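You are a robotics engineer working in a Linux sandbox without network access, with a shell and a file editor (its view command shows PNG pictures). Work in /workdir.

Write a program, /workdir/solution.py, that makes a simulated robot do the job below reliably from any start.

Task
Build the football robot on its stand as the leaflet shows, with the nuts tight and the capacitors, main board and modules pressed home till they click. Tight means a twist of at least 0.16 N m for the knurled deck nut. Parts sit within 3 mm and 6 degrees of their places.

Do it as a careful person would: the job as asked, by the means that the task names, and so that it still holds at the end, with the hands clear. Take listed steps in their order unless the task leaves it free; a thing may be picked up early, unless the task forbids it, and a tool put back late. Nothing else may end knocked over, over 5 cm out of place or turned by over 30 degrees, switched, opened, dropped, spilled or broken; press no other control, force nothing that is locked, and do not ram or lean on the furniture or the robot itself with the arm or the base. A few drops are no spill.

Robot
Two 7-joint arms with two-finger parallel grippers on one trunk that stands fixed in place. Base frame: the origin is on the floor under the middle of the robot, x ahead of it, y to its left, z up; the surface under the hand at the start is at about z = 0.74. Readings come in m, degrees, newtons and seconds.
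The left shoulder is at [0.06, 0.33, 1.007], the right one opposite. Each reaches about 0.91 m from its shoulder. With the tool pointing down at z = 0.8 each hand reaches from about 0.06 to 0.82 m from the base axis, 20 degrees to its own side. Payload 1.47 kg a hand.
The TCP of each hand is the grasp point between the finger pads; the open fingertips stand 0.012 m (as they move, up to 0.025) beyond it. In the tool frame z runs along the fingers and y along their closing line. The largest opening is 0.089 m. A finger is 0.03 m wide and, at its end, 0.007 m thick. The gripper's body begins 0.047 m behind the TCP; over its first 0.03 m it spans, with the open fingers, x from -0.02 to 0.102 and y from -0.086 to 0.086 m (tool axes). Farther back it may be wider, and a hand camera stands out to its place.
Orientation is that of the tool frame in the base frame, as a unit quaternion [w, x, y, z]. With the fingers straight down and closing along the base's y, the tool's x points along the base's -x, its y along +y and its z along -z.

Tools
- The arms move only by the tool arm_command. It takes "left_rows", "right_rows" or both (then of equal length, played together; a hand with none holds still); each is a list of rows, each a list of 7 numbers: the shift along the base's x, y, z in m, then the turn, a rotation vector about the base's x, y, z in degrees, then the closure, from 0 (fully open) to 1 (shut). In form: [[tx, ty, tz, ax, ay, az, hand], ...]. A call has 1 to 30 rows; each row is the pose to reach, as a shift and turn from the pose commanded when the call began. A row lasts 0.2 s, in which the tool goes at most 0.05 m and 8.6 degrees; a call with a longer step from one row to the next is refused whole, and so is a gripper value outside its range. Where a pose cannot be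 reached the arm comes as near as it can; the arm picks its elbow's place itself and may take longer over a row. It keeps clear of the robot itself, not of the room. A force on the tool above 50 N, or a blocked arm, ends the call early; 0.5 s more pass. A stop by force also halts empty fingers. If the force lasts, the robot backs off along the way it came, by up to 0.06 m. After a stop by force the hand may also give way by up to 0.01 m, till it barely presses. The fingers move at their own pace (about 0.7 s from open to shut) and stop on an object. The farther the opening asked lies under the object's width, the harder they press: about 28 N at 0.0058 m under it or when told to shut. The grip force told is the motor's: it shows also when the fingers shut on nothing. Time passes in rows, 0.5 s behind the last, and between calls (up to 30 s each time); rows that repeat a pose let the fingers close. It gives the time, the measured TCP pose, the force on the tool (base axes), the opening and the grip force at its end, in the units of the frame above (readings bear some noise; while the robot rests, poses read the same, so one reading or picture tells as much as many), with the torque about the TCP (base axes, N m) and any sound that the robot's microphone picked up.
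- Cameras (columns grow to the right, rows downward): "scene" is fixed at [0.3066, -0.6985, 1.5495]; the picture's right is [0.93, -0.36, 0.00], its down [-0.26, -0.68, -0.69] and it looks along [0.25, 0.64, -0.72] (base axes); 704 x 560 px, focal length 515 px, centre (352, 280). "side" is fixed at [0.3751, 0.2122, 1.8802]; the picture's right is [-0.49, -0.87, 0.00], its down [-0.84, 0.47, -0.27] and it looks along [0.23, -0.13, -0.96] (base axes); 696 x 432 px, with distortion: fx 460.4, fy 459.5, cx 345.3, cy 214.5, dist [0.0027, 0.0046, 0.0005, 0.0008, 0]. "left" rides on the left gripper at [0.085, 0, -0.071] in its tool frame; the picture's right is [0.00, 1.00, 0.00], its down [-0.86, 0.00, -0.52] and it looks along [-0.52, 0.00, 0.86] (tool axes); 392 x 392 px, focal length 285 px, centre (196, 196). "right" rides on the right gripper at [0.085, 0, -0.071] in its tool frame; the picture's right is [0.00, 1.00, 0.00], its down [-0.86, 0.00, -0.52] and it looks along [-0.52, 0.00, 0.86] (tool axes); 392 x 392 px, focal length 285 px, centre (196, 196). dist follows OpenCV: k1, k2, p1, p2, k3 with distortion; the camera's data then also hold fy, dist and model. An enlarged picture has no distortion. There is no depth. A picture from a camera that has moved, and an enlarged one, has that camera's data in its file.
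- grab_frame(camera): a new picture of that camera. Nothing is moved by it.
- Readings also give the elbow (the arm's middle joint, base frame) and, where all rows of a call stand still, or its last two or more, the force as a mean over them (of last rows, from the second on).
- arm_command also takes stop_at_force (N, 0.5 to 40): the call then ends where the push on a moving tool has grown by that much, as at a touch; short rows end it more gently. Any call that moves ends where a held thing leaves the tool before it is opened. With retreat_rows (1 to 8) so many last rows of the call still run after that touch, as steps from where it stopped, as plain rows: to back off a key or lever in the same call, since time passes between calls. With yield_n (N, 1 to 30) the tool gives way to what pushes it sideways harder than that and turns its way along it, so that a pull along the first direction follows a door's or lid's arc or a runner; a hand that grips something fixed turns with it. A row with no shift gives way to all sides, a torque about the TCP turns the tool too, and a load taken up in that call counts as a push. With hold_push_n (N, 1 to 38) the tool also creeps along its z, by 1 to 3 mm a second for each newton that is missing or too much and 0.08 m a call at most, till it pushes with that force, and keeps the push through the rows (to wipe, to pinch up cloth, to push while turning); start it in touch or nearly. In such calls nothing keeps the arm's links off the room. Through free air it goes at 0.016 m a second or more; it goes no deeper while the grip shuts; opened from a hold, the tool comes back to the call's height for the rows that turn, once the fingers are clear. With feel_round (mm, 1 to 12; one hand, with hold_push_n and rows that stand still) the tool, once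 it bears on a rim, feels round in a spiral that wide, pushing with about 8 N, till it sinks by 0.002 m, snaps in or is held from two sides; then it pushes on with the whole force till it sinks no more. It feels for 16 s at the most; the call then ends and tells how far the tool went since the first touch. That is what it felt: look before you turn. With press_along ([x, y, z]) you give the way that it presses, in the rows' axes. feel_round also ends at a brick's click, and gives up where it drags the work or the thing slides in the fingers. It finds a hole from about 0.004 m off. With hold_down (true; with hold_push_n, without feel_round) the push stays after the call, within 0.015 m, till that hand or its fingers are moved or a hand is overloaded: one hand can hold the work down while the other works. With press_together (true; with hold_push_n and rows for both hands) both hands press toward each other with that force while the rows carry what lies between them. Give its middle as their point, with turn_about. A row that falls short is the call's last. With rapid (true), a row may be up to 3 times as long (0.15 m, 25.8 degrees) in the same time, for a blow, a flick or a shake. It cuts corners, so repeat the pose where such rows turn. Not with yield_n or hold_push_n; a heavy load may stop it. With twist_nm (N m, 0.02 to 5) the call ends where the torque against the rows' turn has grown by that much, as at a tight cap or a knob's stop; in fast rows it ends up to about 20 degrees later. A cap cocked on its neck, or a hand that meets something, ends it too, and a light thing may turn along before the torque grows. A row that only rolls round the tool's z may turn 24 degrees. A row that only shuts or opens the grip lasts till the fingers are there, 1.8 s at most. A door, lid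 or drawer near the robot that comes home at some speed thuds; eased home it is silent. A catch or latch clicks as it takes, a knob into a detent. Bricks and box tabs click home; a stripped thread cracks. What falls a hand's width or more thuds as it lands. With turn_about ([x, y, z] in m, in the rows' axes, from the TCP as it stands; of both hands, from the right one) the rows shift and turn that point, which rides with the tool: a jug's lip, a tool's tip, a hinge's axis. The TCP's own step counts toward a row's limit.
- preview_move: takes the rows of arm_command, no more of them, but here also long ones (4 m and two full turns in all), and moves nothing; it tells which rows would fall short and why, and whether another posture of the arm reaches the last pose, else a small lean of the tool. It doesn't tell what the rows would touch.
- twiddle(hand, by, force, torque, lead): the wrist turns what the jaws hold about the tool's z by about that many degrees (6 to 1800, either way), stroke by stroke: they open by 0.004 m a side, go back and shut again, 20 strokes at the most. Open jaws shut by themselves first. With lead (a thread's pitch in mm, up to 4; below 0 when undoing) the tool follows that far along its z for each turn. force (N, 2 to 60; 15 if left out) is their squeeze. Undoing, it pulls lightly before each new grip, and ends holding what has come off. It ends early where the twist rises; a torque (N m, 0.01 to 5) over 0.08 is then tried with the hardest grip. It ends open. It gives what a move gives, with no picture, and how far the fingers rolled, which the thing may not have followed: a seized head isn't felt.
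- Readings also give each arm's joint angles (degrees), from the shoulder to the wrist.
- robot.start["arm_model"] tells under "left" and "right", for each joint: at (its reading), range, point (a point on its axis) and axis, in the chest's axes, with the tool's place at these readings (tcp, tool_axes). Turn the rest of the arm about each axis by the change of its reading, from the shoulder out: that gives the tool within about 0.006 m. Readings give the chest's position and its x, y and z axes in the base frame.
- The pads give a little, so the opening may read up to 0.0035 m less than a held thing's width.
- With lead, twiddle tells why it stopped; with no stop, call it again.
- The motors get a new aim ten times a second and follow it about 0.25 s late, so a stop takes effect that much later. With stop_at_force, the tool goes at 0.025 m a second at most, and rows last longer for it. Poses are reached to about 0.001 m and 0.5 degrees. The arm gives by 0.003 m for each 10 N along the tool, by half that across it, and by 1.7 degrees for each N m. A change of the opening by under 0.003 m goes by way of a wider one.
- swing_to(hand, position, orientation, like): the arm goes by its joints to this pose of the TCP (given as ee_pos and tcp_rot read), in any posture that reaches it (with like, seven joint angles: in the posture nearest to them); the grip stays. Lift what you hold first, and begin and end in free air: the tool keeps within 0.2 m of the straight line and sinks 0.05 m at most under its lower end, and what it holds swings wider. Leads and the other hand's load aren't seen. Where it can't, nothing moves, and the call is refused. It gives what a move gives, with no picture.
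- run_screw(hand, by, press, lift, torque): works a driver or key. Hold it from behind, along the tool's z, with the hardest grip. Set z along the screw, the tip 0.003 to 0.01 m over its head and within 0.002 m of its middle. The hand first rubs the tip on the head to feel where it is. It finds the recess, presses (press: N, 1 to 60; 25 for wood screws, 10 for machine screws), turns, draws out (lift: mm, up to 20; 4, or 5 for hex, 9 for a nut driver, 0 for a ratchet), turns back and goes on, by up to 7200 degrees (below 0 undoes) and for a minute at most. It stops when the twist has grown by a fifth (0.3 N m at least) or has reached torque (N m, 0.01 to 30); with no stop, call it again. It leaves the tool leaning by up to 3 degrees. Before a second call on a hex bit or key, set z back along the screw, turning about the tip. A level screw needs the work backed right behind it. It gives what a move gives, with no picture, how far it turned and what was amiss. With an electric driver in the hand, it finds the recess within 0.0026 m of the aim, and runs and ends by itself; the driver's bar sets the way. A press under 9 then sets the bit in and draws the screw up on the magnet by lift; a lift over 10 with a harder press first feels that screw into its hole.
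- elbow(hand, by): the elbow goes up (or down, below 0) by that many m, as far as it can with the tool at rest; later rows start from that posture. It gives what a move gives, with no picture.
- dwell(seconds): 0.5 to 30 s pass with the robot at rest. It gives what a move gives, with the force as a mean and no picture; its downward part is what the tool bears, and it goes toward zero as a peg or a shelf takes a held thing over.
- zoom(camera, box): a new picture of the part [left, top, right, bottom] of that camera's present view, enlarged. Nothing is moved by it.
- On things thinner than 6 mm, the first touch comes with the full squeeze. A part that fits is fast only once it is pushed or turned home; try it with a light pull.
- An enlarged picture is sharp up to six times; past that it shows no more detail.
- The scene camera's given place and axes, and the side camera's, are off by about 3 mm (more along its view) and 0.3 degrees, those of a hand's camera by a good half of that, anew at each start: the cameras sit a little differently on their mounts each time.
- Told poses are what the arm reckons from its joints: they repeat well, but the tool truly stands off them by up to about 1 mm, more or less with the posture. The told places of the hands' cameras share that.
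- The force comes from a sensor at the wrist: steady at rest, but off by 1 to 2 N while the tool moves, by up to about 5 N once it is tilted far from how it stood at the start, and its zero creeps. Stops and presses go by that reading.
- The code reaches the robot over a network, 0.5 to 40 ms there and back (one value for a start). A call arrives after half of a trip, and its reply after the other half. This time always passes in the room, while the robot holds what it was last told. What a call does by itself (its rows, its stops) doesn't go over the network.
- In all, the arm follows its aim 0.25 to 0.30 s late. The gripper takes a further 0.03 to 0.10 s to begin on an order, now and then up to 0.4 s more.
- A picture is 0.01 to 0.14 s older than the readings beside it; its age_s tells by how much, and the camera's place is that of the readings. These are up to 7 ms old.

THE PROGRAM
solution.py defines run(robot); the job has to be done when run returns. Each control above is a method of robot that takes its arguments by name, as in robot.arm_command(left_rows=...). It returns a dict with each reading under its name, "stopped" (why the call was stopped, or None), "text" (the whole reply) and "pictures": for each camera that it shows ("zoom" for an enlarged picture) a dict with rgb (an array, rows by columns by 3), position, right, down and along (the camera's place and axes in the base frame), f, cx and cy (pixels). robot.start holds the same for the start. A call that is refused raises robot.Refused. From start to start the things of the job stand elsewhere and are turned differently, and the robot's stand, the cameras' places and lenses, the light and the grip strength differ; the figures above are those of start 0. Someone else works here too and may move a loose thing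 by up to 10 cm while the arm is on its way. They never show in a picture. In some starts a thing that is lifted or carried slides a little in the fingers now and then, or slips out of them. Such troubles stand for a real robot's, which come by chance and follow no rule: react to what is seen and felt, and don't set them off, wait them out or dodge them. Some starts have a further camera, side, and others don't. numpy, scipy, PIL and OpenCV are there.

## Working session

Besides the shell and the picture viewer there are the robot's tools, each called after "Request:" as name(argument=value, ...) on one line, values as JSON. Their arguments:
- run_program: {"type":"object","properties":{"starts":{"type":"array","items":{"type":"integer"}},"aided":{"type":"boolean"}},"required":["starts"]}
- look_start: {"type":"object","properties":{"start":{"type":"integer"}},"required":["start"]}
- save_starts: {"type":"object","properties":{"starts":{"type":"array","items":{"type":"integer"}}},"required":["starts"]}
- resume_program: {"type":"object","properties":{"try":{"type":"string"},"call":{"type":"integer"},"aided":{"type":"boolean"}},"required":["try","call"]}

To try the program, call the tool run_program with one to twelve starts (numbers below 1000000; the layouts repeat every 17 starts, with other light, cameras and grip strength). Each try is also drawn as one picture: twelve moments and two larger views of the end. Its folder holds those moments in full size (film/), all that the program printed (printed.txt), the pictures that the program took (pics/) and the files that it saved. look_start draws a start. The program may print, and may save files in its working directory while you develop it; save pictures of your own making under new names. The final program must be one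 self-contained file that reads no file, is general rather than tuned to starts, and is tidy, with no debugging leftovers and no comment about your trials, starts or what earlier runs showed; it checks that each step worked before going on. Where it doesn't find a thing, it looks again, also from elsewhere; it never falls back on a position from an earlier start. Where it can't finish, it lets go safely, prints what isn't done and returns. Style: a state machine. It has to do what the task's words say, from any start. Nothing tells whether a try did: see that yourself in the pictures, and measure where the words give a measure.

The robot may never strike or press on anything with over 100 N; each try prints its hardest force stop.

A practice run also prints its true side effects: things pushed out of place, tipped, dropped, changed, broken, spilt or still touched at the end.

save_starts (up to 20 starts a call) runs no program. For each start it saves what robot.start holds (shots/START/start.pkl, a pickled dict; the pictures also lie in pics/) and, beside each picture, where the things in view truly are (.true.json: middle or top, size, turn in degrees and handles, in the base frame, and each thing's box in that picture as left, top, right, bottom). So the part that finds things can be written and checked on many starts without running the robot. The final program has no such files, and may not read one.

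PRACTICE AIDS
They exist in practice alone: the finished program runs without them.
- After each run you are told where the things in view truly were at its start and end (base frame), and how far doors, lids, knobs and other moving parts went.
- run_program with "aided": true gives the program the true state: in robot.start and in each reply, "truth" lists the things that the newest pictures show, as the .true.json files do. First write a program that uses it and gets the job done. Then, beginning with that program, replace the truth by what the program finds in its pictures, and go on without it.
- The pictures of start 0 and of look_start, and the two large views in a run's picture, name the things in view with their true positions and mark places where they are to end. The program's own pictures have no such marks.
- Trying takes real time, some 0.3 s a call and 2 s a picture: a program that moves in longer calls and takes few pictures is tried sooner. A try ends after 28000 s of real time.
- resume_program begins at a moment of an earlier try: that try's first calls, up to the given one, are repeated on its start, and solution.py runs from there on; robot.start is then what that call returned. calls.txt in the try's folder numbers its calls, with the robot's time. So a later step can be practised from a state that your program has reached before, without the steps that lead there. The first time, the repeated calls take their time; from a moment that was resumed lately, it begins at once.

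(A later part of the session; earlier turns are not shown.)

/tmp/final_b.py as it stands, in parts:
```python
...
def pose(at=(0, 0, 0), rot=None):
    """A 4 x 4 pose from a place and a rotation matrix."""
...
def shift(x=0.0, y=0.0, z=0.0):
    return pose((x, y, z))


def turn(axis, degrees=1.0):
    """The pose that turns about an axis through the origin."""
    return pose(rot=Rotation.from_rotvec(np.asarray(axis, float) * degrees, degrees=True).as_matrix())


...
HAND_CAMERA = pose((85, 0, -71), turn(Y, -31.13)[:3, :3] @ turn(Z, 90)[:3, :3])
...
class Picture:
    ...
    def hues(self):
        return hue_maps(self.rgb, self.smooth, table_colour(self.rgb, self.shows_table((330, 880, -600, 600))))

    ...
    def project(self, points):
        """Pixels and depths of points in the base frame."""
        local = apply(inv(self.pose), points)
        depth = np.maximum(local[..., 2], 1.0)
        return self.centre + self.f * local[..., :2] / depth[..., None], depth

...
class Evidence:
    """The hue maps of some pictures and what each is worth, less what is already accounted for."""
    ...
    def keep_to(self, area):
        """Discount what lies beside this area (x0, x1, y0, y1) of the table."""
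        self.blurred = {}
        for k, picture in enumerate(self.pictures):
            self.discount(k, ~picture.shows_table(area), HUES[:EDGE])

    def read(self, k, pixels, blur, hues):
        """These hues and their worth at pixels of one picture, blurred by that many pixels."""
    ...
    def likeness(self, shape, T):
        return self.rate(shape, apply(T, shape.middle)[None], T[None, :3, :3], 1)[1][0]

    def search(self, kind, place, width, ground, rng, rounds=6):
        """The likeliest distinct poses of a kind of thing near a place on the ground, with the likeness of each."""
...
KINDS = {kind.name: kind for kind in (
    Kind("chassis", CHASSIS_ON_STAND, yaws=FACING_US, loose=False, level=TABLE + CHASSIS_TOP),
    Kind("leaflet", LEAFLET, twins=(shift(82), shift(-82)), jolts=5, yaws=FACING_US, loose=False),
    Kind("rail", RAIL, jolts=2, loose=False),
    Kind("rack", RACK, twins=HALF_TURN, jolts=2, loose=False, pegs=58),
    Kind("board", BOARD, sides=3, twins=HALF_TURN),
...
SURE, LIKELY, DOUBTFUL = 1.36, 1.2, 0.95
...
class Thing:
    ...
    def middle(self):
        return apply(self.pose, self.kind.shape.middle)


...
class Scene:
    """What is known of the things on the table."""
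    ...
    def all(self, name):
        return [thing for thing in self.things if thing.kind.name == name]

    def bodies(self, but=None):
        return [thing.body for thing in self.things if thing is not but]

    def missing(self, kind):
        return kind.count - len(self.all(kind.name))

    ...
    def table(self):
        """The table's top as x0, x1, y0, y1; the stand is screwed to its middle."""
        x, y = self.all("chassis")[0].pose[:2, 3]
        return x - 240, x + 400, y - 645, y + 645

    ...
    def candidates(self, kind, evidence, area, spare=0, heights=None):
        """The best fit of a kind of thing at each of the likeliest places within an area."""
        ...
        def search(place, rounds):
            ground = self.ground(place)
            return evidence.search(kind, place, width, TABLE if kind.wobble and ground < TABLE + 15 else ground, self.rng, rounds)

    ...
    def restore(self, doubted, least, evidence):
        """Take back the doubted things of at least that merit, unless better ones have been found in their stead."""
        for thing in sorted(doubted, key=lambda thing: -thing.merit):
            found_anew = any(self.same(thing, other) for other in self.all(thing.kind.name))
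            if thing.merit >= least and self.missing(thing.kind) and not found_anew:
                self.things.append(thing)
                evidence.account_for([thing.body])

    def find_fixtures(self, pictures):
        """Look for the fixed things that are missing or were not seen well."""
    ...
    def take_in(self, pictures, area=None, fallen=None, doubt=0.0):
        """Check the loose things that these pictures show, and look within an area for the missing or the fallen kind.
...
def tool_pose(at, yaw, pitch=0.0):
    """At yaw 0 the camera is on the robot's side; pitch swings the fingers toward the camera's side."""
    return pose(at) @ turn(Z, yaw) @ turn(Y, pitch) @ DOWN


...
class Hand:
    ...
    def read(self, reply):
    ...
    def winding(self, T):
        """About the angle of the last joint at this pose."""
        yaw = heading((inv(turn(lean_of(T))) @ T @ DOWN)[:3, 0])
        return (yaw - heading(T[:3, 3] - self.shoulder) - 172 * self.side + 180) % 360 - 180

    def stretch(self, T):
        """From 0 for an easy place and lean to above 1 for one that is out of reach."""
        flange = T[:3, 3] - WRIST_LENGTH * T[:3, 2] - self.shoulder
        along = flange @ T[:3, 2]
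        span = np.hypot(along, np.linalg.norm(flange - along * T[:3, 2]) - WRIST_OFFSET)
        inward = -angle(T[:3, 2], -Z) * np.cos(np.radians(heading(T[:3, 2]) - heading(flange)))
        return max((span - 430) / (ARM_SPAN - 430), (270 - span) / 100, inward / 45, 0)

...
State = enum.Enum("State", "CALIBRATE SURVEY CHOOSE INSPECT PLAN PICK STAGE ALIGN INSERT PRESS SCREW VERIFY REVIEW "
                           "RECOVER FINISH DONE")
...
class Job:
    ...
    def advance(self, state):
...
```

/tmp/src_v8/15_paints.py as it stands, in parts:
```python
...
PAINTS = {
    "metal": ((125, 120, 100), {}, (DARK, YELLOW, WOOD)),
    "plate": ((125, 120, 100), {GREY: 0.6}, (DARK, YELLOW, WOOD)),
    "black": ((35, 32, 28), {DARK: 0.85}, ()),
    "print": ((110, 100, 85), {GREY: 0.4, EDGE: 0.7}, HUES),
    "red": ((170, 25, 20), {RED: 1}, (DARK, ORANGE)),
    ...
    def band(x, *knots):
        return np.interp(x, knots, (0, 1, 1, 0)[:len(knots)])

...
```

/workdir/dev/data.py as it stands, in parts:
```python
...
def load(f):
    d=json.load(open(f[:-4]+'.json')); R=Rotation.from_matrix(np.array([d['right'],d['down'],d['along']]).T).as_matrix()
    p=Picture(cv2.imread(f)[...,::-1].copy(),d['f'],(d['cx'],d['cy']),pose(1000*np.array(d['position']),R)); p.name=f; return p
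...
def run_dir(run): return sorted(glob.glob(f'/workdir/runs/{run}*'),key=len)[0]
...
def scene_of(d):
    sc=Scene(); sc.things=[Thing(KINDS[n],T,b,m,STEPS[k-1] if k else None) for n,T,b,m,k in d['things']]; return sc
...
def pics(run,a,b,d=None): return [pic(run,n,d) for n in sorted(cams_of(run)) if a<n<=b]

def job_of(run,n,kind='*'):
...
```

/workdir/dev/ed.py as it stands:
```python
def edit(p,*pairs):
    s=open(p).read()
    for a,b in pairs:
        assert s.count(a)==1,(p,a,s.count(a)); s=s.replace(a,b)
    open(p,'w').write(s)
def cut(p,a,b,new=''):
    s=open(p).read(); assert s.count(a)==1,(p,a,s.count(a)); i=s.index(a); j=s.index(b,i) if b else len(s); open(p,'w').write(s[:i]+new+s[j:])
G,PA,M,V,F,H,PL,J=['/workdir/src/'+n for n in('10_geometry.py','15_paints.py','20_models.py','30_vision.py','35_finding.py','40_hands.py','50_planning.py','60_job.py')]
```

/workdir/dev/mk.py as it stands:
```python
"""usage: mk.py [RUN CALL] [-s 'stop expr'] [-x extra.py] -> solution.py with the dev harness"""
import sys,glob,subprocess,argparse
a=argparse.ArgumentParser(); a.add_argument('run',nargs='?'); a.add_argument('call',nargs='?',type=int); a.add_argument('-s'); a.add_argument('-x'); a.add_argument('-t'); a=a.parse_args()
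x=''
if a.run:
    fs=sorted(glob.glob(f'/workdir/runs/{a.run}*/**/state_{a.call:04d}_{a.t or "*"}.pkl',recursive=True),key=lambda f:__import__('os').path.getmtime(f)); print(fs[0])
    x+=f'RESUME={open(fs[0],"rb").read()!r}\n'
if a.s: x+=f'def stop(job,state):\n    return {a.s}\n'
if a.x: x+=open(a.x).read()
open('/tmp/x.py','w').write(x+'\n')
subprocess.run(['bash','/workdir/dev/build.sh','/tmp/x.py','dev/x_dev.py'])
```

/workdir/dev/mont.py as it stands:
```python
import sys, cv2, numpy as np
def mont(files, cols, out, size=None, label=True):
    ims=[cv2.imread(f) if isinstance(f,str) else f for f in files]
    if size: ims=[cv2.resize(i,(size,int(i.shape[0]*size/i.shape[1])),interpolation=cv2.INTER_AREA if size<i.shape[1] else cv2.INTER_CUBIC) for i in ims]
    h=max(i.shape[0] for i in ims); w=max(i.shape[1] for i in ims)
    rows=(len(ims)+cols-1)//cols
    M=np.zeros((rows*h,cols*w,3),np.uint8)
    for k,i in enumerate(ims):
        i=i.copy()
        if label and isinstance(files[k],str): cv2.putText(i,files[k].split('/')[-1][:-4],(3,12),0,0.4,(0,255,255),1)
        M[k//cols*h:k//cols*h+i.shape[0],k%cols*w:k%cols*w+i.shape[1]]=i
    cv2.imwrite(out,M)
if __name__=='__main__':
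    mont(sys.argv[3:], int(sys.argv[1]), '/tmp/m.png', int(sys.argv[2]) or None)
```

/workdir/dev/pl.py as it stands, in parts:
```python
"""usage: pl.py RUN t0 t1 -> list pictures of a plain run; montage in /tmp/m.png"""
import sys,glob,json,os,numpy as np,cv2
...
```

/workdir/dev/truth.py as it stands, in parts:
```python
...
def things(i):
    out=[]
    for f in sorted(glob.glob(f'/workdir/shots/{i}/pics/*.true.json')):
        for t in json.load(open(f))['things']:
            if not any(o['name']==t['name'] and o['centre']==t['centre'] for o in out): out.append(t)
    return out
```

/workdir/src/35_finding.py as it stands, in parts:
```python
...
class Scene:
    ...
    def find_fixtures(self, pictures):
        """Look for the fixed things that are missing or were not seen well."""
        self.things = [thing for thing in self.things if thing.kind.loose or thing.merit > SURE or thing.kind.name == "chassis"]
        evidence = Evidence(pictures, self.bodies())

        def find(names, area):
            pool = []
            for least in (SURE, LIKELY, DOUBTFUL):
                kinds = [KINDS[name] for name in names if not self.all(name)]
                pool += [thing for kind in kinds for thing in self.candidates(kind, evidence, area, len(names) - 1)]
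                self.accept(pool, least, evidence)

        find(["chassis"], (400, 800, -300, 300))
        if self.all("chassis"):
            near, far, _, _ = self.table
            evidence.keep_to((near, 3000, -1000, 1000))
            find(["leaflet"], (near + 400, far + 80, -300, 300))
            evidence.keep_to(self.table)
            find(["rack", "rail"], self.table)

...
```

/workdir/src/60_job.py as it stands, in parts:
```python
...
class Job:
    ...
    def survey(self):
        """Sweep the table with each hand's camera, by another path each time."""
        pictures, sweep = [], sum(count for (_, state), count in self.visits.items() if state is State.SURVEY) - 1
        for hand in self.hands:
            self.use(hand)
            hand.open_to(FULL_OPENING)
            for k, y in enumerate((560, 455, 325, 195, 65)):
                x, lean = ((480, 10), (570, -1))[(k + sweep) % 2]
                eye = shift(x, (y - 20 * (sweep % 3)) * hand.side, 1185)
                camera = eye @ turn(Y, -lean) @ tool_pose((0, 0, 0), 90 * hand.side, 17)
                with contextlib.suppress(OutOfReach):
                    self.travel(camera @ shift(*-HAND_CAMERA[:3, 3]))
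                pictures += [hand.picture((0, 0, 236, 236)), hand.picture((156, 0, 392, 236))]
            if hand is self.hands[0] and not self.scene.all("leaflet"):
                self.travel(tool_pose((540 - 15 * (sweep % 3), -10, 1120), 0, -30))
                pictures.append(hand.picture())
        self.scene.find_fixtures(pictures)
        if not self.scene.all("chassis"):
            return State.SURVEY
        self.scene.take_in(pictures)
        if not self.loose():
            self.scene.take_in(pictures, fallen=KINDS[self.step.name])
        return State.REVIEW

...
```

```bash
cd /workdir; python - <<'EOF'
exec(open('/workdir/dev/ed.py').read())
edit(J,('''                x, lean = ((480, 10), (570, -1))[(k + sweep) % 2]
                eye = shift(x, (y - 20 * (sweep % 3)) * hand.side, 1185)
''','''                x, lean = ((480, 10), (570, -1), (385, 19))[(k % 2 + 2 * sweep) % 3]
                eye = shift(x, (y - 15 * (sweep % 4)) * hand.side, 1185)
'''),('''"""Sweep the table with each hand's camera, by another path each time."""''','''"""Sweep the table with each hand's camera, by another path each time, since bare metal glares from some places."""'''))
EOF
cat > /tmp/ts.py <<'EOF'
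exec(open('/workdir/dev/data.py').read())
job,d=job_of('033_start55',740,'SURVEY')
for sweep in range(4):
  for hand in job.hands[:1]:
    out=[]
    for k, y in enumerate((560, 455, 325, 195, 65)):
        x, lean = ((480, 10), (570, -1), (385, 19))[(k % 2 + 2 * sweep) % 3]
        eye = shift(x, (y - 15 * (sweep % 4)) * hand.side, 1185)
        T = eye @ turn(Y, -lean) @ tool_pose((0, 0, 0), 90 * hand.side, 17)@ shift(*-HAND_CAMERA[:3, 3])
        out.append('%d,%d: %.2f %.0f'%(x,y,hand.stretch(T),hand.winding(T)))
    print(sweep,out)
EOF
python /tmp/ts.py
cat > /tmp/x_surv.py <<'EOF'
def before(job,state,spy):
    state=job.advance(state)
    for k in range(4):
        job.scene.things=[t for t in job.scene.things if not t.kind.loose]
        job.advance(State.SURVEY)
        print(k,spy.n,' '.join(f'{t.kind.name} {t.merit:.2f}' for t in job.scene.things if t.merit<1.36 or t.kind.name=='nut'),'MISSING',[k.name for k in KINDS.values() if job.scene.missing(k)],[round(h.tangle) for h in job.hands])
    return State.FINISH
EOF
python dev/mk.py -x /tmp/x_surv.py
```

```text
0 ['480,560: 0.66 -117', '570,455: 0.84 -102', '480,325: 0.15 -91', '570,195: 0.56 -74', '480,65: 0.13 -58']
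1 ['385,560: 0.26 -123', '480,455: 0.35 -105', '385,325: 0.00 -91', '480,195: 0.06 -72', '385,65: 0.00 -53']
2 ['570,560: 1.01 -109', '385,455: 0.00 -109', '570,325: 0.61 -85', '385,195: 0.00 -68', '570,65: 0.64 -57']
3 ['480,560: 0.54 -113', '570,455: 0.76 -97', '480,325: 0.10 -85', '570,195: 0.56 -69', '480,65: 0.19 -54']
2262 solution.py
```

Request:
run_program(starts=[55,58], aided=true)

```text
start 55: the program ran to its end; ended at 308 s after 145 calls; force stops 0; side effects: none; picture: runs/034_start55/film.png
truly, at the start (base frame, m): drive unit middle [0.578, 0.446, 0.759], turned 3.0 degrees; drive unit middle [0.382, 0.342, 0.759], turned 96.0 degrees; drive unit middle [0.452, -0.006, 0.77], turned 136.0 degrees; drive unit middle [0.551, 0.211, 0.759], turned -80.0 degrees; kicker solenoid middle [0.485, -0.214, 0.754], turned 121.0 degrees; dribbler head middle [0.472, -0.311, 0.767], turned -20.0 degrees; spacer sleeve middle [0.698, -0.218, 0.778], turned -90.0 degrees; spacer sleeve middle [0.698, -0.273, 0.778], turned -90.0 degrees; spacer sleeve middle [0.697, -0.328, 0.778], turned -90.0 degrees; deck plate middle [0.71, 0.209, 0.747], turned 75.0 degrees; battery pack middle [0.609, -0.349, 0.795], turned -60.0 degrees; kicker capacitor middle [0.388, -0.308, 0.765], turned -76.0 degrees; kicker capacitor middle [0.436, -0.509, 0.765], turned 47.0 degrees; knurled deck nut middle [0.376, -0.14, 0.747], turned 134.0 degrees; knurled deck nut middle [0.639, -0.223, 0.747], turned -12.0 degrees; knurled deck nut middle [0.826, -0.449, 0.747], turned 71.0 degrees
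truly, at the end (base frame, m): drive unit middle [0.578, 0.446, 0.759], turned 3.0 degrees; drive unit middle [0.382, 0.342, 0.759], turned 96.0 degrees; drive unit middle [0.452, -0.006, 0.77], turned 136.0 degrees; drive unit middle [0.551, 0.211, 0.759], turned -80.0 degrees; kicker solenoid middle [0.485, -0.214, 0.754], turned 121.0 degrees; dribbler head middle [0.472, -0.311, 0.767], turned -20.0 degrees; spacer sleeve middle [0.698, -0.218, 0.778], turned -90.0 degrees; spacer sleeve middle [0.698, -0.273, 0.778], turned -90.0 degrees; spacer sleeve middle [0.697, -0.328, 0.778], turned -90.0 degrees; deck plate middle [0.71, 0.209, 0.747], turned 75.0 degrees; battery pack middle [0.609, -0.349, 0.795], turned -60.0 degrees; kicker capacitor middle [0.388, -0.308, 0.765], turned -76.0 degrees; kicker capacitor middle [0.436, -0.509, 0.765], turned 47.0 degrees; knurled deck nut middle [0.376, -0.14, 0.747], turned 134.0 degrees; knurled deck nut middle [0.639, -0.223, 0.747], turned -12.0 degrees; knurled deck nut middle [0.826, -0.449, 0.747], turned 71.0 degrees
0 42 nut 1.76 nut 1.52 MISSING ['nut'] [29, 80]
1 76 nut 1.79 nut 1.73 nut 1.19 drive 1.06 MISSING [] [33, 77]
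2 110 nut 1.73 nut 1.69 drive 1.33 MISSING ['nut'] [30, 142]
3 144 nut 1.76 nut 1.68 drive 1.33 nut 1.05 MISSING [] [40, 109]
not done: fit the solenoid
not done: fit the dribbler
not done: fit the drive
not done: fit the drive
not done: fit the drive
not done: fit the drive
not done: press the capacitor home
not done: press the capacitor home
not done: fit the sleeve
not done: fit the sleeve
not done: fit the sleeve
not done: fit the deck
not done: screw the nut tight
not done: screw the nut tight
not done: screw the nut tight
not done: press the board home
not done: press the gyro home
not done: press the radio home
not done: fit the battery
calls 145 real 504 {'arm_command': 212, 'grab_frame': 2, 'zoom': 46} cpu 243 left 19

start 58: the program ran to its end; ended at 315 s after 148 calls; force stops 0; side effects: none; picture: runs/034_start58/film.png
truly, at the start (base frame, m): drive unit middle [0.36, 0.263, 0.759], turned 151.0 degrees; drive unit middle [0.44, 0.353, 0.765], turned -177.0 degrees; drive unit middle [0.475, 0.299, 0.776], turned -173.0 degrees; drive unit middle [0.56, -0.177, 0.759], turned -21.0 degrees; kicker solenoid middle [0.54, -0.268, 0.754], turned 22.0 degrees; dribbler head middle [0.44, 0.013, 0.767], turned 41.0 degrees; spacer sleeve middle [0.675, -0.137, 0.778], turned -100.0 degrees; spacer sleeve middle [0.666, -0.191, 0.778], turned -100.0 degrees; spacer sleeve middle [0.656, -0.245, 0.778], turned -100.0 degrees; deck plate middle [0.629, 0.235, 0.747], turned -86.0 degrees; battery pack middle [0.682, -0.499, 0.795], turned -164.0 degrees; kicker capacitor middle [0.845, -0.225, 0.765], turned 101.0 degrees; kicker capacitor middle [0.496, -0.374, 0.765], turned -174.0 degrees; knurled deck nut middle [0.434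, -0.206, 0.747], turned 81.0 degrees; knurled deck nut middle [0.4, -0.071, 0.747], turned -153.0 degrees; knurled deck nut middle [0.432, -0.409, 0.747], turned -24.0 degrees
truly, at the end (base frame, m): drive unit middle [0.36, 0.263, 0.759], turned 151.0 degrees; drive unit middle [0.44, 0.353, 0.765], turned -177.0 degrees; drive unit middle [0.475, 0.299, 0.776], turned -173.0 degrees; drive unit middle [0.56, -0.177, 0.759], turned -21.0 degrees; kicker solenoid middle [0.54, -0.268, 0.754], turned 22.0 degrees; dribbler head middle [0.44, 0.013, 0.767], turned 41.0 degrees; spacer sleeve middle [0.675, -0.137, 0.778], turned -100.0 degrees; spacer sleeve middle [0.666, -0.191, 0.778], turned -100.0 degrees; spacer sleeve middle [0.656, -0.245, 0.778], turned -100.0 degrees; deck plate middle [0.629, 0.235, 0.747], turned -86.0 degrees; battery pack middle [0.682, -0.499, 0.795], turned -164.0 degrees; kicker capacitor middle [0.845, -0.225, 0.765], turned 101.0 degrees; kicker capacitor middle [0.496, -0.374, 0.765], turned -174.0 degrees; knurled deck nut middle [0.434, -0.206, 0.747], turned 81.0 degrees; knurled deck nut middle [0.4, -0.071, 0.747], turned -153.0 degrees; knurled deck nut middle [0.432, -0.409, 0.747], turned -24.0 degrees
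0 42 leaflet 1.29 rail 1.35 nut 1.28 nut 1.25 nut 1.17 MISSING [] [29, 79]
1 76 rail 1.34 nut 1.46 nut 1.46 nut 1.38 MISSING ['leaflet'] [32, 77]
2 113 leaflet 1.29 rail 1.30 nut 1.47 nut 1.46 nut 1.22 MISSING [] [27, 143]
3 147 nut 1.29 nut 1.11 nut 1.11 MISSING ['leaflet'] [36, 109]
not done: fit the solenoid
not done: fit the dribbler
not done: fit the drive
not done: fit the drive
not done: fit the drive
not done: fit the drive
not done: press the capacitor home
not done: press the capacitor home
not done: fit the sleeve
not done: fit the sleeve
not done: fit the sleeve
not done: fit the deck
not done: screw the nut tight
not done: screw the nut tight
not done: screw the nut tight
not done: press the board home
not done: press the gyro home
not done: press the radio home
not done: fit the battery
calls 148 real 697 {'arm_command': 221, 'grab_frame': 3, 'zoom': 45} cpu 428 left 19
```

```bash
cd /workdir; cat > /tmp/t55.py <<'EOF'
exec(open('/workdir/dev/data.py').read())
run='034_start55'; P=np.array([[376,-140,748.]])
ims=[]
for a,b in ((4,42),(42,76),(76,110),(110,144)):
    row=[]
    for p in pics(run,a,b):
        q=p.project(P)[0][0]; h,w=p.rgb.shape[:2]
        if 10<q[0]<w-10 and 10<q[1]<h-10:
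            M=np.float32([[4,0,125-4*q[0]],[0,4,125-4*q[1]]])
            im=cv2.warpAffine(np.ascontiguousarray(p.rgb[...,::-1]),M,(250,250)); cv2.putText(im,'%d %d,%d'%(p.n,*(p.pose[:2,3]-P[0,:2])),(5,20),0,0.6,(0,0,255),2)
            hue=cv2.warpAffine(np.ascontiguousarray(p.hues[...,PAINTS['yellow'][1][0]]),M,(250,250))
            row+= [im,cv2.cvtColor(hue,cv2.COLOR_GRAY2BGR)]
    row=(row+[np.zeros((250,250,3),np.uint8)]*6)[:6]
    ims.append(np.hstack(row))
cv2.imwrite('/tmp/m.png',np.vstack(ims))
EOF
python /tmp/t55.py; cat src/15_paints.py
```

```text
# ---------------------------------------------------------------- paints

DARK, RED, ORANGE, YELLOW, GREEN, BLUE, WOOD, GREY, EDGE = HUES = range(9)

# Typical colour of each paint, the hue that it answers to, and those that it may give rise to under some light.
PAINTS = {
    "metal": ((125, 120, 100), {}, (DARK, YELLOW, WOOD)),
    "plate": ((125, 120, 100), {GREY: 0.6}, (DARK, YELLOW, WOOD)),
    "black": ((35, 32, 28), {DARK: 0.85}, ()),
    "print": ((110, 100, 85), {GREY: 0.4, EDGE: 0.7}, HUES),
    "red": ((170, 25, 20), {RED: 1}, (DARK, ORANGE)),
    "orange": ((175, 65, 20), {ORANGE: 1}, (DARK, RED, YELLOW, WOOD)),
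    "yellow": ((205, 140, 35), {YELLOW: 1}, (ORANGE, WOOD)),
    "green": ((25, 85, 35), {GREEN: 0.9}, (DARK,)),
    "blue": ((45, 65, 140), {BLUE: 1}, (DARK,)),
    "teal": ((15, 85, 115), {BLUE: 0.7}, (DARK,)),
    "wood": ((180, 125, 65), {WOOD: 1}, (ORANGE, YELLOW)),
    "white": ((215, 200, 170), {}, (YELLOW,)),
    "paper": ((215, 200, 170), {}, HUES),
    "finger": ((30, 28, 25), {}, HUES),
    "table": ((185, 170, 145), {}, ()),
}
PAINT_NAMES = list(PAINTS)
PAINT_RGB = np.array([rgb for rgb, _, _ in PAINTS.values()], float)
PAINT_HUES = np.array([[hues.get(hue, 0) for hue in HUES] for _, hues, _ in PAINTS.values()], np.float32)
SHINY = np.isin(PAINT_NAMES, ["metal", "plate"])
VIVID = np.isin(PAINT_NAMES, ["black", "red", "orange", "green", "blue"])


def table_colour(rgb, on_table):
    """The colour of the bare table in a picture: that of the brighter ones among the paler pixels."""
    pixels = rgb[on_table if on_table.mean() > 0.1 else np.ones_like(on_table)][::7].astype(float)
    paleness = pixels[:, 2] / (pixels[:, 0] + 30)
    pixels = pixels[(paleness > 0.8 * np.percentile(paleness, 85)) & (pixels[:, 1] >= 0.7 * np.percentile(pixels[:, 1], 85))]
    return np.percentile(pixels, 60, axis=0) + 1 if len(pixels) else PAINT_RGB[-1]


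def thin_edges(smooth):
    """Lines one pixel wide along the sharp edges, from 0 to 1 by their contrast."""
    dx, dy = cv2.Sobel(smooth, -1, 1, 0), cv2.Sobel(smooth, -1, 0, 1)
    strength = np.maximum(np.sqrt(np.sum(dx * dx + dy * dy, 2)) / 3 - 14, 0)
    return (cv2.Canny(dx.astype(np.int16), dy.astype(np.int16), 20, 30, L2gradient=True) > 0) * strength / (strength + 20)


def blur_hue(layer, hue, blur):
    """A blurred hue map; that of the edges keeps its strength whatever the blur."""
    layer = cv2.GaussianBlur(layer, (0, 0), blur)
    return 1.2 * np.tanh(1.6 * blur * layer) if hue == EDGE else layer


def hue_maps(rgb, smooth, white):
    """How much (0 to 255) each pixel looks like each of HUES, given the colour of the bare table."""
    colour = (rgb / white).astype(np.float32)
    hue = (cv2.cvtColor(colour, cv2.COLOR_RGB2HSV)[..., 0] + 60) % 360 - 60
    value = colour.max(2)
    strength = (value - colour.min(2)) / (value + 0.15)

    def band(x, *knots):
        return np.interp(x, knots, (0, 1, 1, 0)[:len(knots)])

    vivid = band(strength, 0.36, 0.52)
    glare = band(colour[..., 1], 1.16, 1.28)
    maps = [vivid * band(hue, -35, -20, 9, 15), vivid * band(hue, 9, 15, 26, 32),
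            np.maximum(band(strength, 0.43, 0.56) * band(hue, 26, 33, 62, 75), 0.8 * glare),
            band(strength, 0.15, 0.3) * band(hue, 75, 95, 170, 190) * (1 - glare),
            band(strength, 0.28, 0.44) * band(hue, 185, 200, 250, 270) * (1 - glare),
            band(strength, 0.18, 0.28, 0.45, 0.56) * band(hue, 20, 28, 42, 50) * band(value, 0.35, 0.55)]
    plain = np.clip(1 - sum(maps), 0, 1)
    dark, grey = plain * (1 - band(value, 0.25, 0.5)), plain * (1 - band(value, 0.55, 0.9))
    return (255 * np.dstack([dark, *maps, grey * (1 - dark), thin_edges(smooth)])).round().astype(np.uint8)Traceback (most recent call last):
  File "/tmp/t55.py", line 11, in <module>
    hue=cv2.warpAffine(np.ascontiguousarray(p.hues[...,PAINTS['yellow'][1][0]]),M,(250,250))
                                                       ~~~~~~~~~~~~~~~~~~~^^^
KeyError: 0
```

View /tmp/m.png

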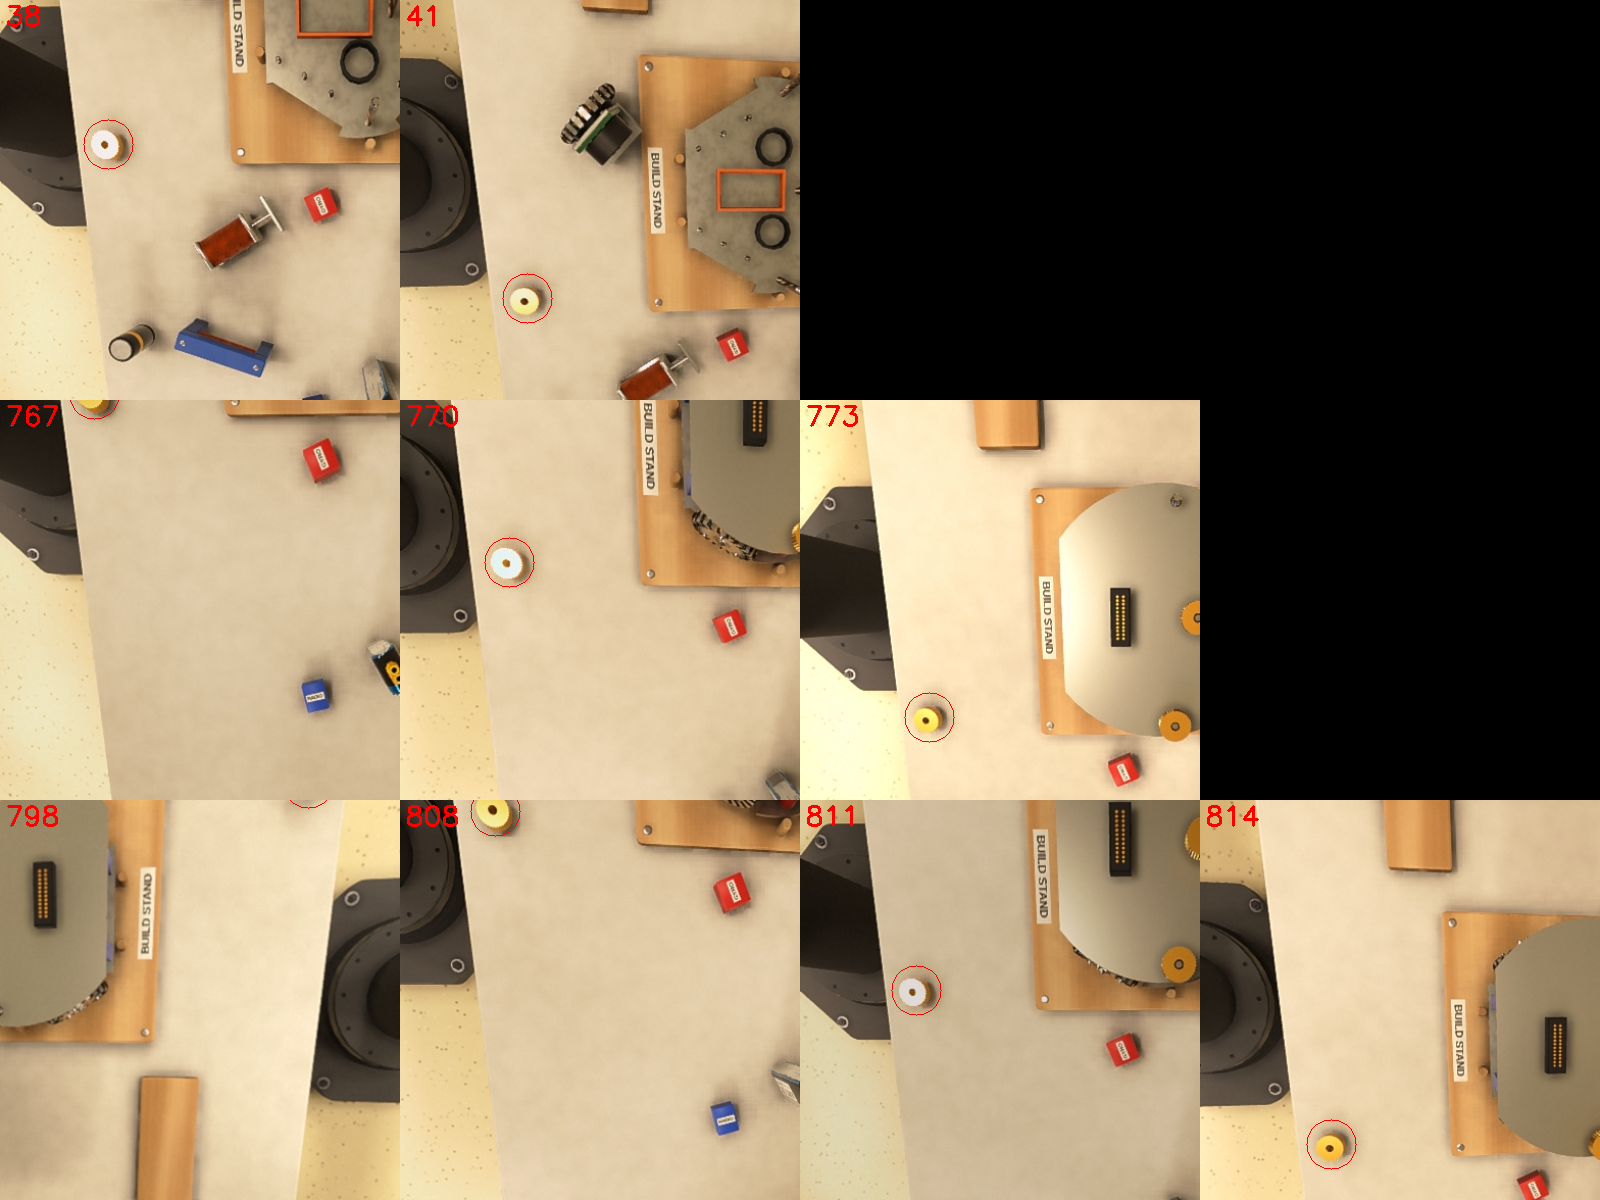

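```bash
cd /workdir; sed -i "s/PAINTS\['yellow'\]\[1\]\[0\]/YELLOW/; s/row+= \[/print(p.n,table_colour(p.rgb,p.shows_table((330,880,-600,600))),p.rgb[int(q[1])-7,int(q[0])]); row+= [/" /tmp/t55.py; python /tmp/t55.py
```

```text
38 [226. 204. 167.] [244 239 233]
41 [227. 205. 168.] [246 241 209]
72 [231. 207. 169.] [235 244 243]
75 [229. 206. 168.] [238 168  46]
106 [208. 188. 153.] [225 210 115]
109 [216. 196. 161.] [232 193  98]
137 [243. 219. 179.] [254 247 140]
140 [220. 198. 162.] [239 234 231]
143 [218. 197. 162.] [235 193  75]
```

View /tmp/m.png

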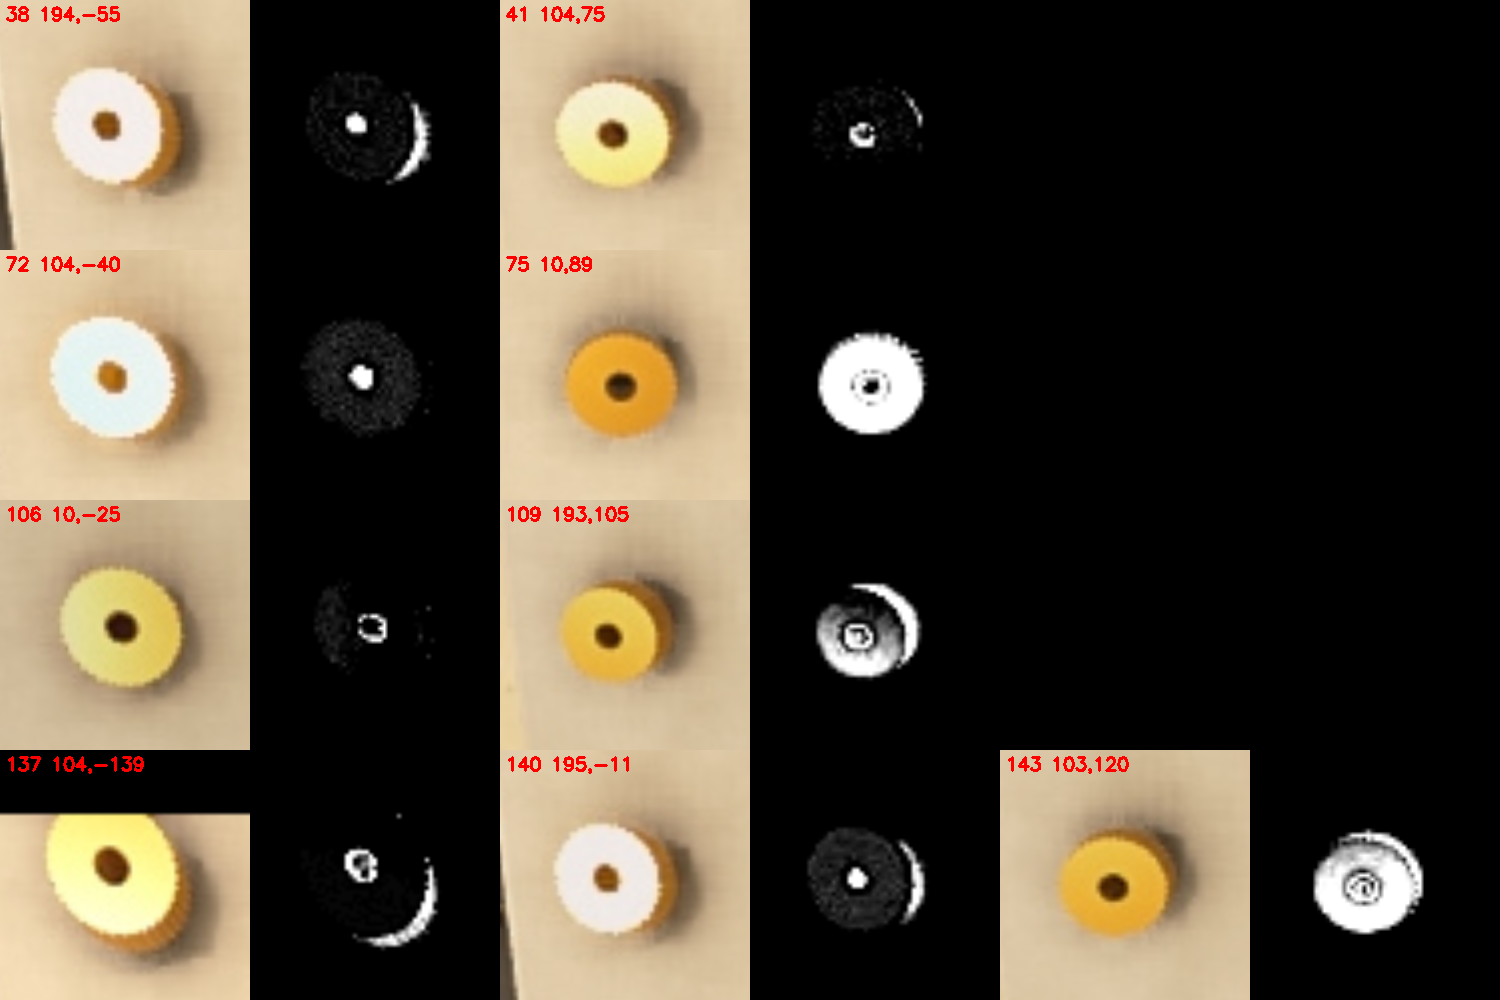

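```bash
cd /workdir; cat > /tmp/thue.py <<'EOF'
exec(open('/workdir/dev/data.py').read())
import re
old_maps=hue_maps
src=open('/workdir/src/15_paints.py').read(); src=src[src.index('def hue_maps'):]
src=src.replace('''    glare = band(colour[..., 1], 1.16, 1.28)
''','''    pale = band(strength, 0.1, 0.22) * band(hue, 42, 50, 100, 120) * band(colour[..., 1], 0.9, 1.0)
    bleached = band(colour[..., 2] - colour[..., 0], 0.1, 0.24) * band(colour[..., 1], 1.04, 1.12)
    glare = np.maximum.reduce([band(colour[..., 1], 1.16, 1.28), pale, bleached])
''')
ns=dict(globals()); exec(src,ns); new_maps=ns['hue_maps']
for run in sys.argv[1:]:
    f=sorted(glob.glob(f'{run_dir(run)}/state_*_REVIEW.pkl'))[0]; n=int(re.search(r'state_(\d+)',f).group(1))
    d=pickle.load(open(f,'rb')); res=[]
    for maps in (old_maps,new_maps):
        hue_maps=maps
        sc=scene_of(d); P=pics(run,4,n,d)
        like={}
        for k,th in enumerate(sc.things):
            if th.kind.name in('battery','board','capacitor','rack','rail','chassis'):
                ev=Evidence(P,[t.body for t in sc.things[:k] if not t.kind.loose]); ev.keep_to(sc.table); like[k]=(th.kind.name,ev.likeness(*th.body))
        known=[t.middle for t in sc.all('nut')]
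        sc.things=[t for t in sc.things if t.kind.name!='nut']
        ev=Evidence(P,sc.bodies()); ev.keep_to(sc.table)
        c=sorted(sc.candidates(KINDS['nut'],ev,sc.table,2),key=lambda t:-t.merit)
        res.append((like,' '.join('%.2f%s'%(t.merit,'' if any(np.linalg.norm(t.middle-k)<10 for k in known) else '?(%d,%d)'%tuple(t.middle[:2])) for t in c)))
    print(run,'|',res[0][1],'|',res[1][1],'|',' '.join('%s%+.2f'%(res[0][0][k][0],res[1][0][k][1]-res[0][0][k][1]) for k in res[0][0] if abs(res[1][0][k][1]-res[0][0][k][1])>0.015),flush=True)
EOF
(timeout 560 python /tmp/thue.py 033_start5{2,3,4,5,6,8} 033_start6{5,7} 026_start{35,36,37,38} > /tmp/h1.txt 2>&1 & timeout 560 python /tmp/thue.py 027_start{39,40,43,44,45,46,47,49} 026_start{41,48,50,51} > /tmp/h2.txt 2>&1; wait); cat /tmp/h1.txt /tmp/h2.txt
```

```text
033_start52 | 1.74 1.67 1.25 | 1.74 1.66 1.45 | capacitor-0.02
033_start53 | 1.69 1.69 1.68 | 1.69 1.69 1.68 | capacitor-0.04
033_start54 | 1.71 1.69 1.55 | 1.71 1.69 1.56 | capacitor-0.04
033_start55 | 1.76 1.51 | 1.76 1.50 1.04?(375,-140) | capacitor-0.05 capacitor-0.06
033_start56 | 1.66 1.66 1.19 | 1.66 1.65 1.36 | capacitor-0.06 capacitor-0.04
033_start58 | 1.26 1.26 1.18 | 1.43 1.39 1.31 | capacitor-0.05
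033_start65 | 1.49 1.44 1.33 | 1.50 1.49 1.44 | 
033_start67 | 1.66 1.53 1.22 | 1.64 1.53 1.37 | capacitor-0.11 capacitor-0.05
026_start35 | 1.61 1.54 1.47 | 1.61 1.55 1.51 | 
026_start36 | 1.66 1.65 1.63 | 1.67 1.65 1.63 | capacitor-0.03
026_start37 | 1.50 1.46 1.43 | 1.60 1.47 1.43 | capacitor-0.04 capacitor-0.04
026_start38 | 1.66 1.61 0.82?(377,-140) | 1.66 1.62 1.05?(377,-140) | capacitor-0.03 capacitor-0.04
027_start39 | 1.64 1.64 1.21 | 1.65 1.64 1.36 | capacitor-0.06 capacitor-0.05
027_start40 | 1.75 1.74 1.28 0.91?(858,-158) 0.76?(887,-248) | 1.75 1.74 1.36 0.87?(861,-159) 0.78?(888,-251) | capacitor-0.05
027_start43 | 1.77 1.72 1.24 | 1.77 1.72 1.24 | 
027_start44 | 1.68 1.34 1.09 | 1.69 1.38 1.26 | 
027_start45 | 1.76 1.72 0.99 | 1.76 1.72 1.13 | capacitor-0.05 capacitor-0.03
027_start46 | 1.66 1.27 1.07 | 1.66 1.39 1.19 | capacitor-0.02
027_start47 | 1.59 1.07 1.06 | 1.59 1.31 1.17 | capacitor-0.04
027_start49 | 1.69 1.42 1.38 | 1.69 1.52 1.41 | capacitor-0.03
026_start41 | 1.29 1.28 1.08 | 1.44 1.41 1.35 | capacitor-0.05
026_start48 | 1.60 1.52 1.22 | 1.60 1.51 1.37 | 
026_start50 | 1.71 1.64 1.36 | 1.71 1.65 1.46 | capacitor-0.06 capacitor-0.05
026_start51 | 1.71 1.69 1.39 | 1.70 1.69 1.48 | 
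```

```bash
cd /workdir; sed 's/, pale, bleached\]/, pale, 0.5 * bleached]/' /tmp/thue.py > /tmp/thue2.py; sed 's/, pale, bleached\]/, pale]/' /tmp/thue.py > /tmp/thue3.py; (python /tmp/thue2.py 033_start5{2,5,6,8} 033_start67 026_start{38,41} 027_start4{5,7} > /tmp/h1.txt 2>&1 & python /tmp/thue3.py 033_start5{2,5,6,8} 033_start67 026_start{38,41} 027_start4{5,7} > /tmp/h2.txt 2>&1; wait); cat /tmp/h1.txt; echo; cat /tmp/h2.txt; grep -h MISSING runs/02[67]*/log.txt runs/033*/log.txt | grep -o "capacitor [0-9.]*" | sort -k2 -n | head -8 | tr '\n' ' '
```

```text
033_start52 | 1.74 1.67 1.25 | 1.74 1.66 1.37 | 
033_start55 | 1.76 1.51 | 1.76 1.51 0.91?(375,-140) | 
033_start56 | 1.66 1.66 1.19 | 1.65 1.65 1.28 | 
033_start58 | 1.26 1.26 1.18 | 1.39 1.36 1.30 | 
033_start67 | 1.66 1.53 1.22 | 1.64 1.53 1.31 | capacitor-0.03
026_start38 | 1.66 1.61 0.82?(377,-140) | 1.66 1.61 0.99?(377,-141) | 
026_start41 | 1.29 1.28 1.08 | 1.42 1.36 1.34 | 
027_start45 | 1.76 1.72 0.99 | 1.76 1.72 1.09 | 
027_start47 | 1.59 1.07 1.06 | 1.58 1.26 1.11 | 

033_start52 | 1.74 1.67 1.25 | 1.74 1.67 1.25 | 
033_start55 | 1.76 1.51 | 1.76 1.50 | 
033_start56 | 1.66 1.66 1.19 | 1.65 1.65 1.22 | 
033_start58 | 1.26 1.26 1.18 | 1.39 1.30 1.27 | 
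033_start67 | 1.66 1.53 1.22 | 1.66 1.53 1.23 | 
026_start38 | 1.66 1.61 0.82?(377,-140) | 1.66 1.61 0.96?(377,-140) | 
026_start41 | 1.29 1.28 1.08 | 1.42 1.34 1.24 | 
027_start45 | 1.76 1.72 0.99 | 1.76 1.72 1.08 | 
027_start47 | 1.59 1.07 1.06 | 1.59 1.22 1.08 | 
capacitor 1.34 capacitor 1.34 capacitor 1.37 capacitor 1.40 capacitor 1.41 capacitor 1.43 capacitor 1.45 capacitor 1.47 
```

```bash
cd /workdir; python - <<'EOF'
exec(open('/workdir/dev/ed.py').read())
edit(PA,('''    glare = band(colour[..., 1], 1.16, 1.28)
''','''    pale = band(strength, 0.1, 0.22) * band(hue, 42, 50, 85, 100) * band(colour[..., 1], 0.9, 1.0)
    bleached = band(colour[..., 2] - colour[..., 0], 0.1, 0.24) * band(colour[..., 1], 1.04, 1.12)
    glare = np.maximum.reduce([band(colour[..., 1], 1.16, 1.28), pale, 0.75 * bleached])
'''),('''given the colour of the bare table."""
    colour''','''given the colour of the bare table; glare passes for brass."""
    colour'''))
edit(F,('''        self.things = [thing for thing in self.things if thing.kind.loose or thing.merit > SURE or thing.kind.name == "chassis"]
''','''        doubted = [thing for name in ("leaflet", "rack", "rail") for thing in self.all(name) if thing.merit < SURE]
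        self.things = [thing for thing in self.things if thing not in doubted]
'''),('''                kinds = [KINDS[name] for name in names if not self.all(name)]
''','''                self.restore([thing for thing in doubted if thing.kind.name in names], least, evidence)
                kinds = [KINDS[name] for name in names if not self.all(name)]
'''))
edit(J,('''            if hand is self.hands[0] and not self.scene.all("leaflet"):
''','''            if hand is self.hands[0]:
'''))
EOF
cat > /tmp/tsv.py <<'EOF'
exec(open('/workdir/dev/data.py').read())
import re
for run in sys.argv[1:]:
    f=sorted(glob.glob(f'{run_dir(run)}/state_*_REVIEW.pkl'))[0]; n=int(re.search(r'state_(\d+)',f).group(1))
    d=pickle.load(open(f,'rb')); old=scene_of(d); P=pics(run,4,n,d)
    sc=Scene(); sc.find_fixtures(P); sc.take_in(P)
    out=[]
    for t in sc.things:
        o=min(old.all(t.kind.name),key=lambda o:np.linalg.norm(o.middle-t.middle),default=None)
        dd=999 if o is None else np.linalg.norm(o.middle-t.middle)
        if dd>6 or abs(o.merit-t.merit)>0.1: out.append('%s %.2f>%.2f d%.0f'%(t.kind.name,o.merit if o else 0,t.merit,dd))
    if run.endswith('58'): sc.find_fixtures(P[12:]); out.append(str([(t.kind.name,round(t.merit,2)) for t in sc.things if not t.kind.loose]))
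    print(run,'; '.join(out),'MISSING',[k.name for k in KINDS.values() if sc.missing(k)],flush=True)
EOF
(timeout 570 python /tmp/tsv.py 033_start5{8,5,2,6} 026_start41 > /tmp/h1.txt 2>&1 & timeout 570 python /tmp/tsv.py 033_start67 026_start38 027_start4{0,5,7} > /tmp/h2.txt 2>&1; wait); cat /tmp/h1.txt /tmp/h2.txt
```

```text
033_start58 nut 1.20>1.39 d0; nut 1.25>1.39 d0; [('chassis', np.float64(1.38)), ('rack', np.float64(1.4)), ('rail', np.float64(1.38)), ('leaflet', np.float64(1.3))] MISSING []
033_start55 nut 1.51>1.00 d275 MISSING []
033_start52 nut 1.24>1.40 d0; drive 1.51>1.55 d6 MISSING []
033_start56 drive 1.43>1.36 d55; nut 1.21>1.32 d0 MISSING []
026_start41 nut 1.29>1.42 d0; nut 1.09>1.40 d0; drive 1.42>1.28 d65 MISSING []
033_start67 leaflet 1.42>1.38 d12; drive 1.60>1.64 d8; nut 1.24>1.34 d0 MISSING []
026_start38 nut 1.63>1.02 d275 MISSING []
027_start40 battery 1.06>1.60 d403; drive 1.11>1.14 d25 MISSING ['drive']
027_start45 drive 1.55>1.60 d6; drive 1.64>1.53 d1; nut 1.01>1.15 d0 MISSING []
027_start47 nut 1.06>1.27 d0 MISSING []
```

```bash
cd /workdir; cat > /tmp/tsv2.py <<'EOF'
exec(open('/workdir/dev/data.py').read())
import re
if sys.argv[1]=='old':
    s=open('/tmp/src_v8/15_paints.py').read(); exec(s[s.index('def hue_maps'):])
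for run in sys.argv[2:]:
    f=sorted(glob.glob(f'{run_dir(run)}/state_*_REVIEW.pkl'))[0]; n=int(re.search(r'state_(\d+)',f).group(1))
    d=pickle.load(open(f,'rb')); old=scene_of(d); P=pics(run,4,n,d)
    sc=Scene(); sc.things=[t for t in old.things if not t.kind.loose]; sc.take_in(P)
    print(sys.argv[1],run,[(t.middle.round().astype(int).tolist(),round(float(t.merit),2)) for t in sc.all('drive')],'\n     was',[(t.middle.round().astype(int).tolist(),round(float(t.merit),2)) for t in old.all('drive')],flush=True)
EOF
(python /tmp/tsv2.py old 033_start56 026_start41 027_start40 > /tmp/h1.txt 2>&1 & python /tmp/tsv2.py new 033_start56 026_start41 027_start40 > /tmp/h2.txt 2>&1; wait); cat /tmp/h1.txt /tmp/h2.txt
```

```text
old 033_start56 [([462, 368, 759], 1.64), ([397, 151, 775], 1.53), ([342, 38, 763], 1.43), ([362, 209, 760], 1.66)] 
     was [([465, 372, 759], 1.59), ([342, 38, 763], 1.43), ([397, 151, 775], 1.52), ([363, 210, 759], 1.66)]
old 026_start41 [([561, -178, 759], 1.62), ([365, 261, 760], 1.59), ([471, 315, 772], 1.18), ([473, -2, 777], 1.07)] 
     was [([561, -178, 759], 1.63), ([360, 264, 759], 1.59), ([474, 299, 775], 1.42), ([473, 2, 772], 1.06)]
old 027_start40 [([334, 465, 759], 1.61), ([449, 669, 760], 1.6), ([323, 210, 770], 1.1)] 
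     was [([334, 465, 759], 1.61), ([452, 668, 760], 1.57), ([336, 210, 775], 1.11)]
new 033_start56 [([462, 369, 759], 1.64), ([397, 151, 776], 1.53), ([345, 37, 770], 1.37), ([362, 209, 759], 1.58)] 
     was [([465, 372, 759], 1.59), ([342, 38, 763], 1.43), ([397, 151, 775], 1.52), ([363, 210, 759], 1.66)]
new 026_start41 [([561, -178, 759], 1.63), ([360, 265, 759], 1.59), ([474, 299, 775], 1.45), ([440, 353, 765], 1.6)] 
     was [([561, -178, 759], 1.63), ([360, 264, 759], 1.59), ([474, 299, 775], 1.42), ([473, 2, 772], 1.06)]
new 027_start40 [([334, 465, 759], 1.61), ([449, 668, 762], 1.59), ([344, 189, 771], 1.13)] 
     was [([334, 465, 759], 1.61), ([452, 668, 760], 1.57), ([336, 210, 775], 1.11)]
```

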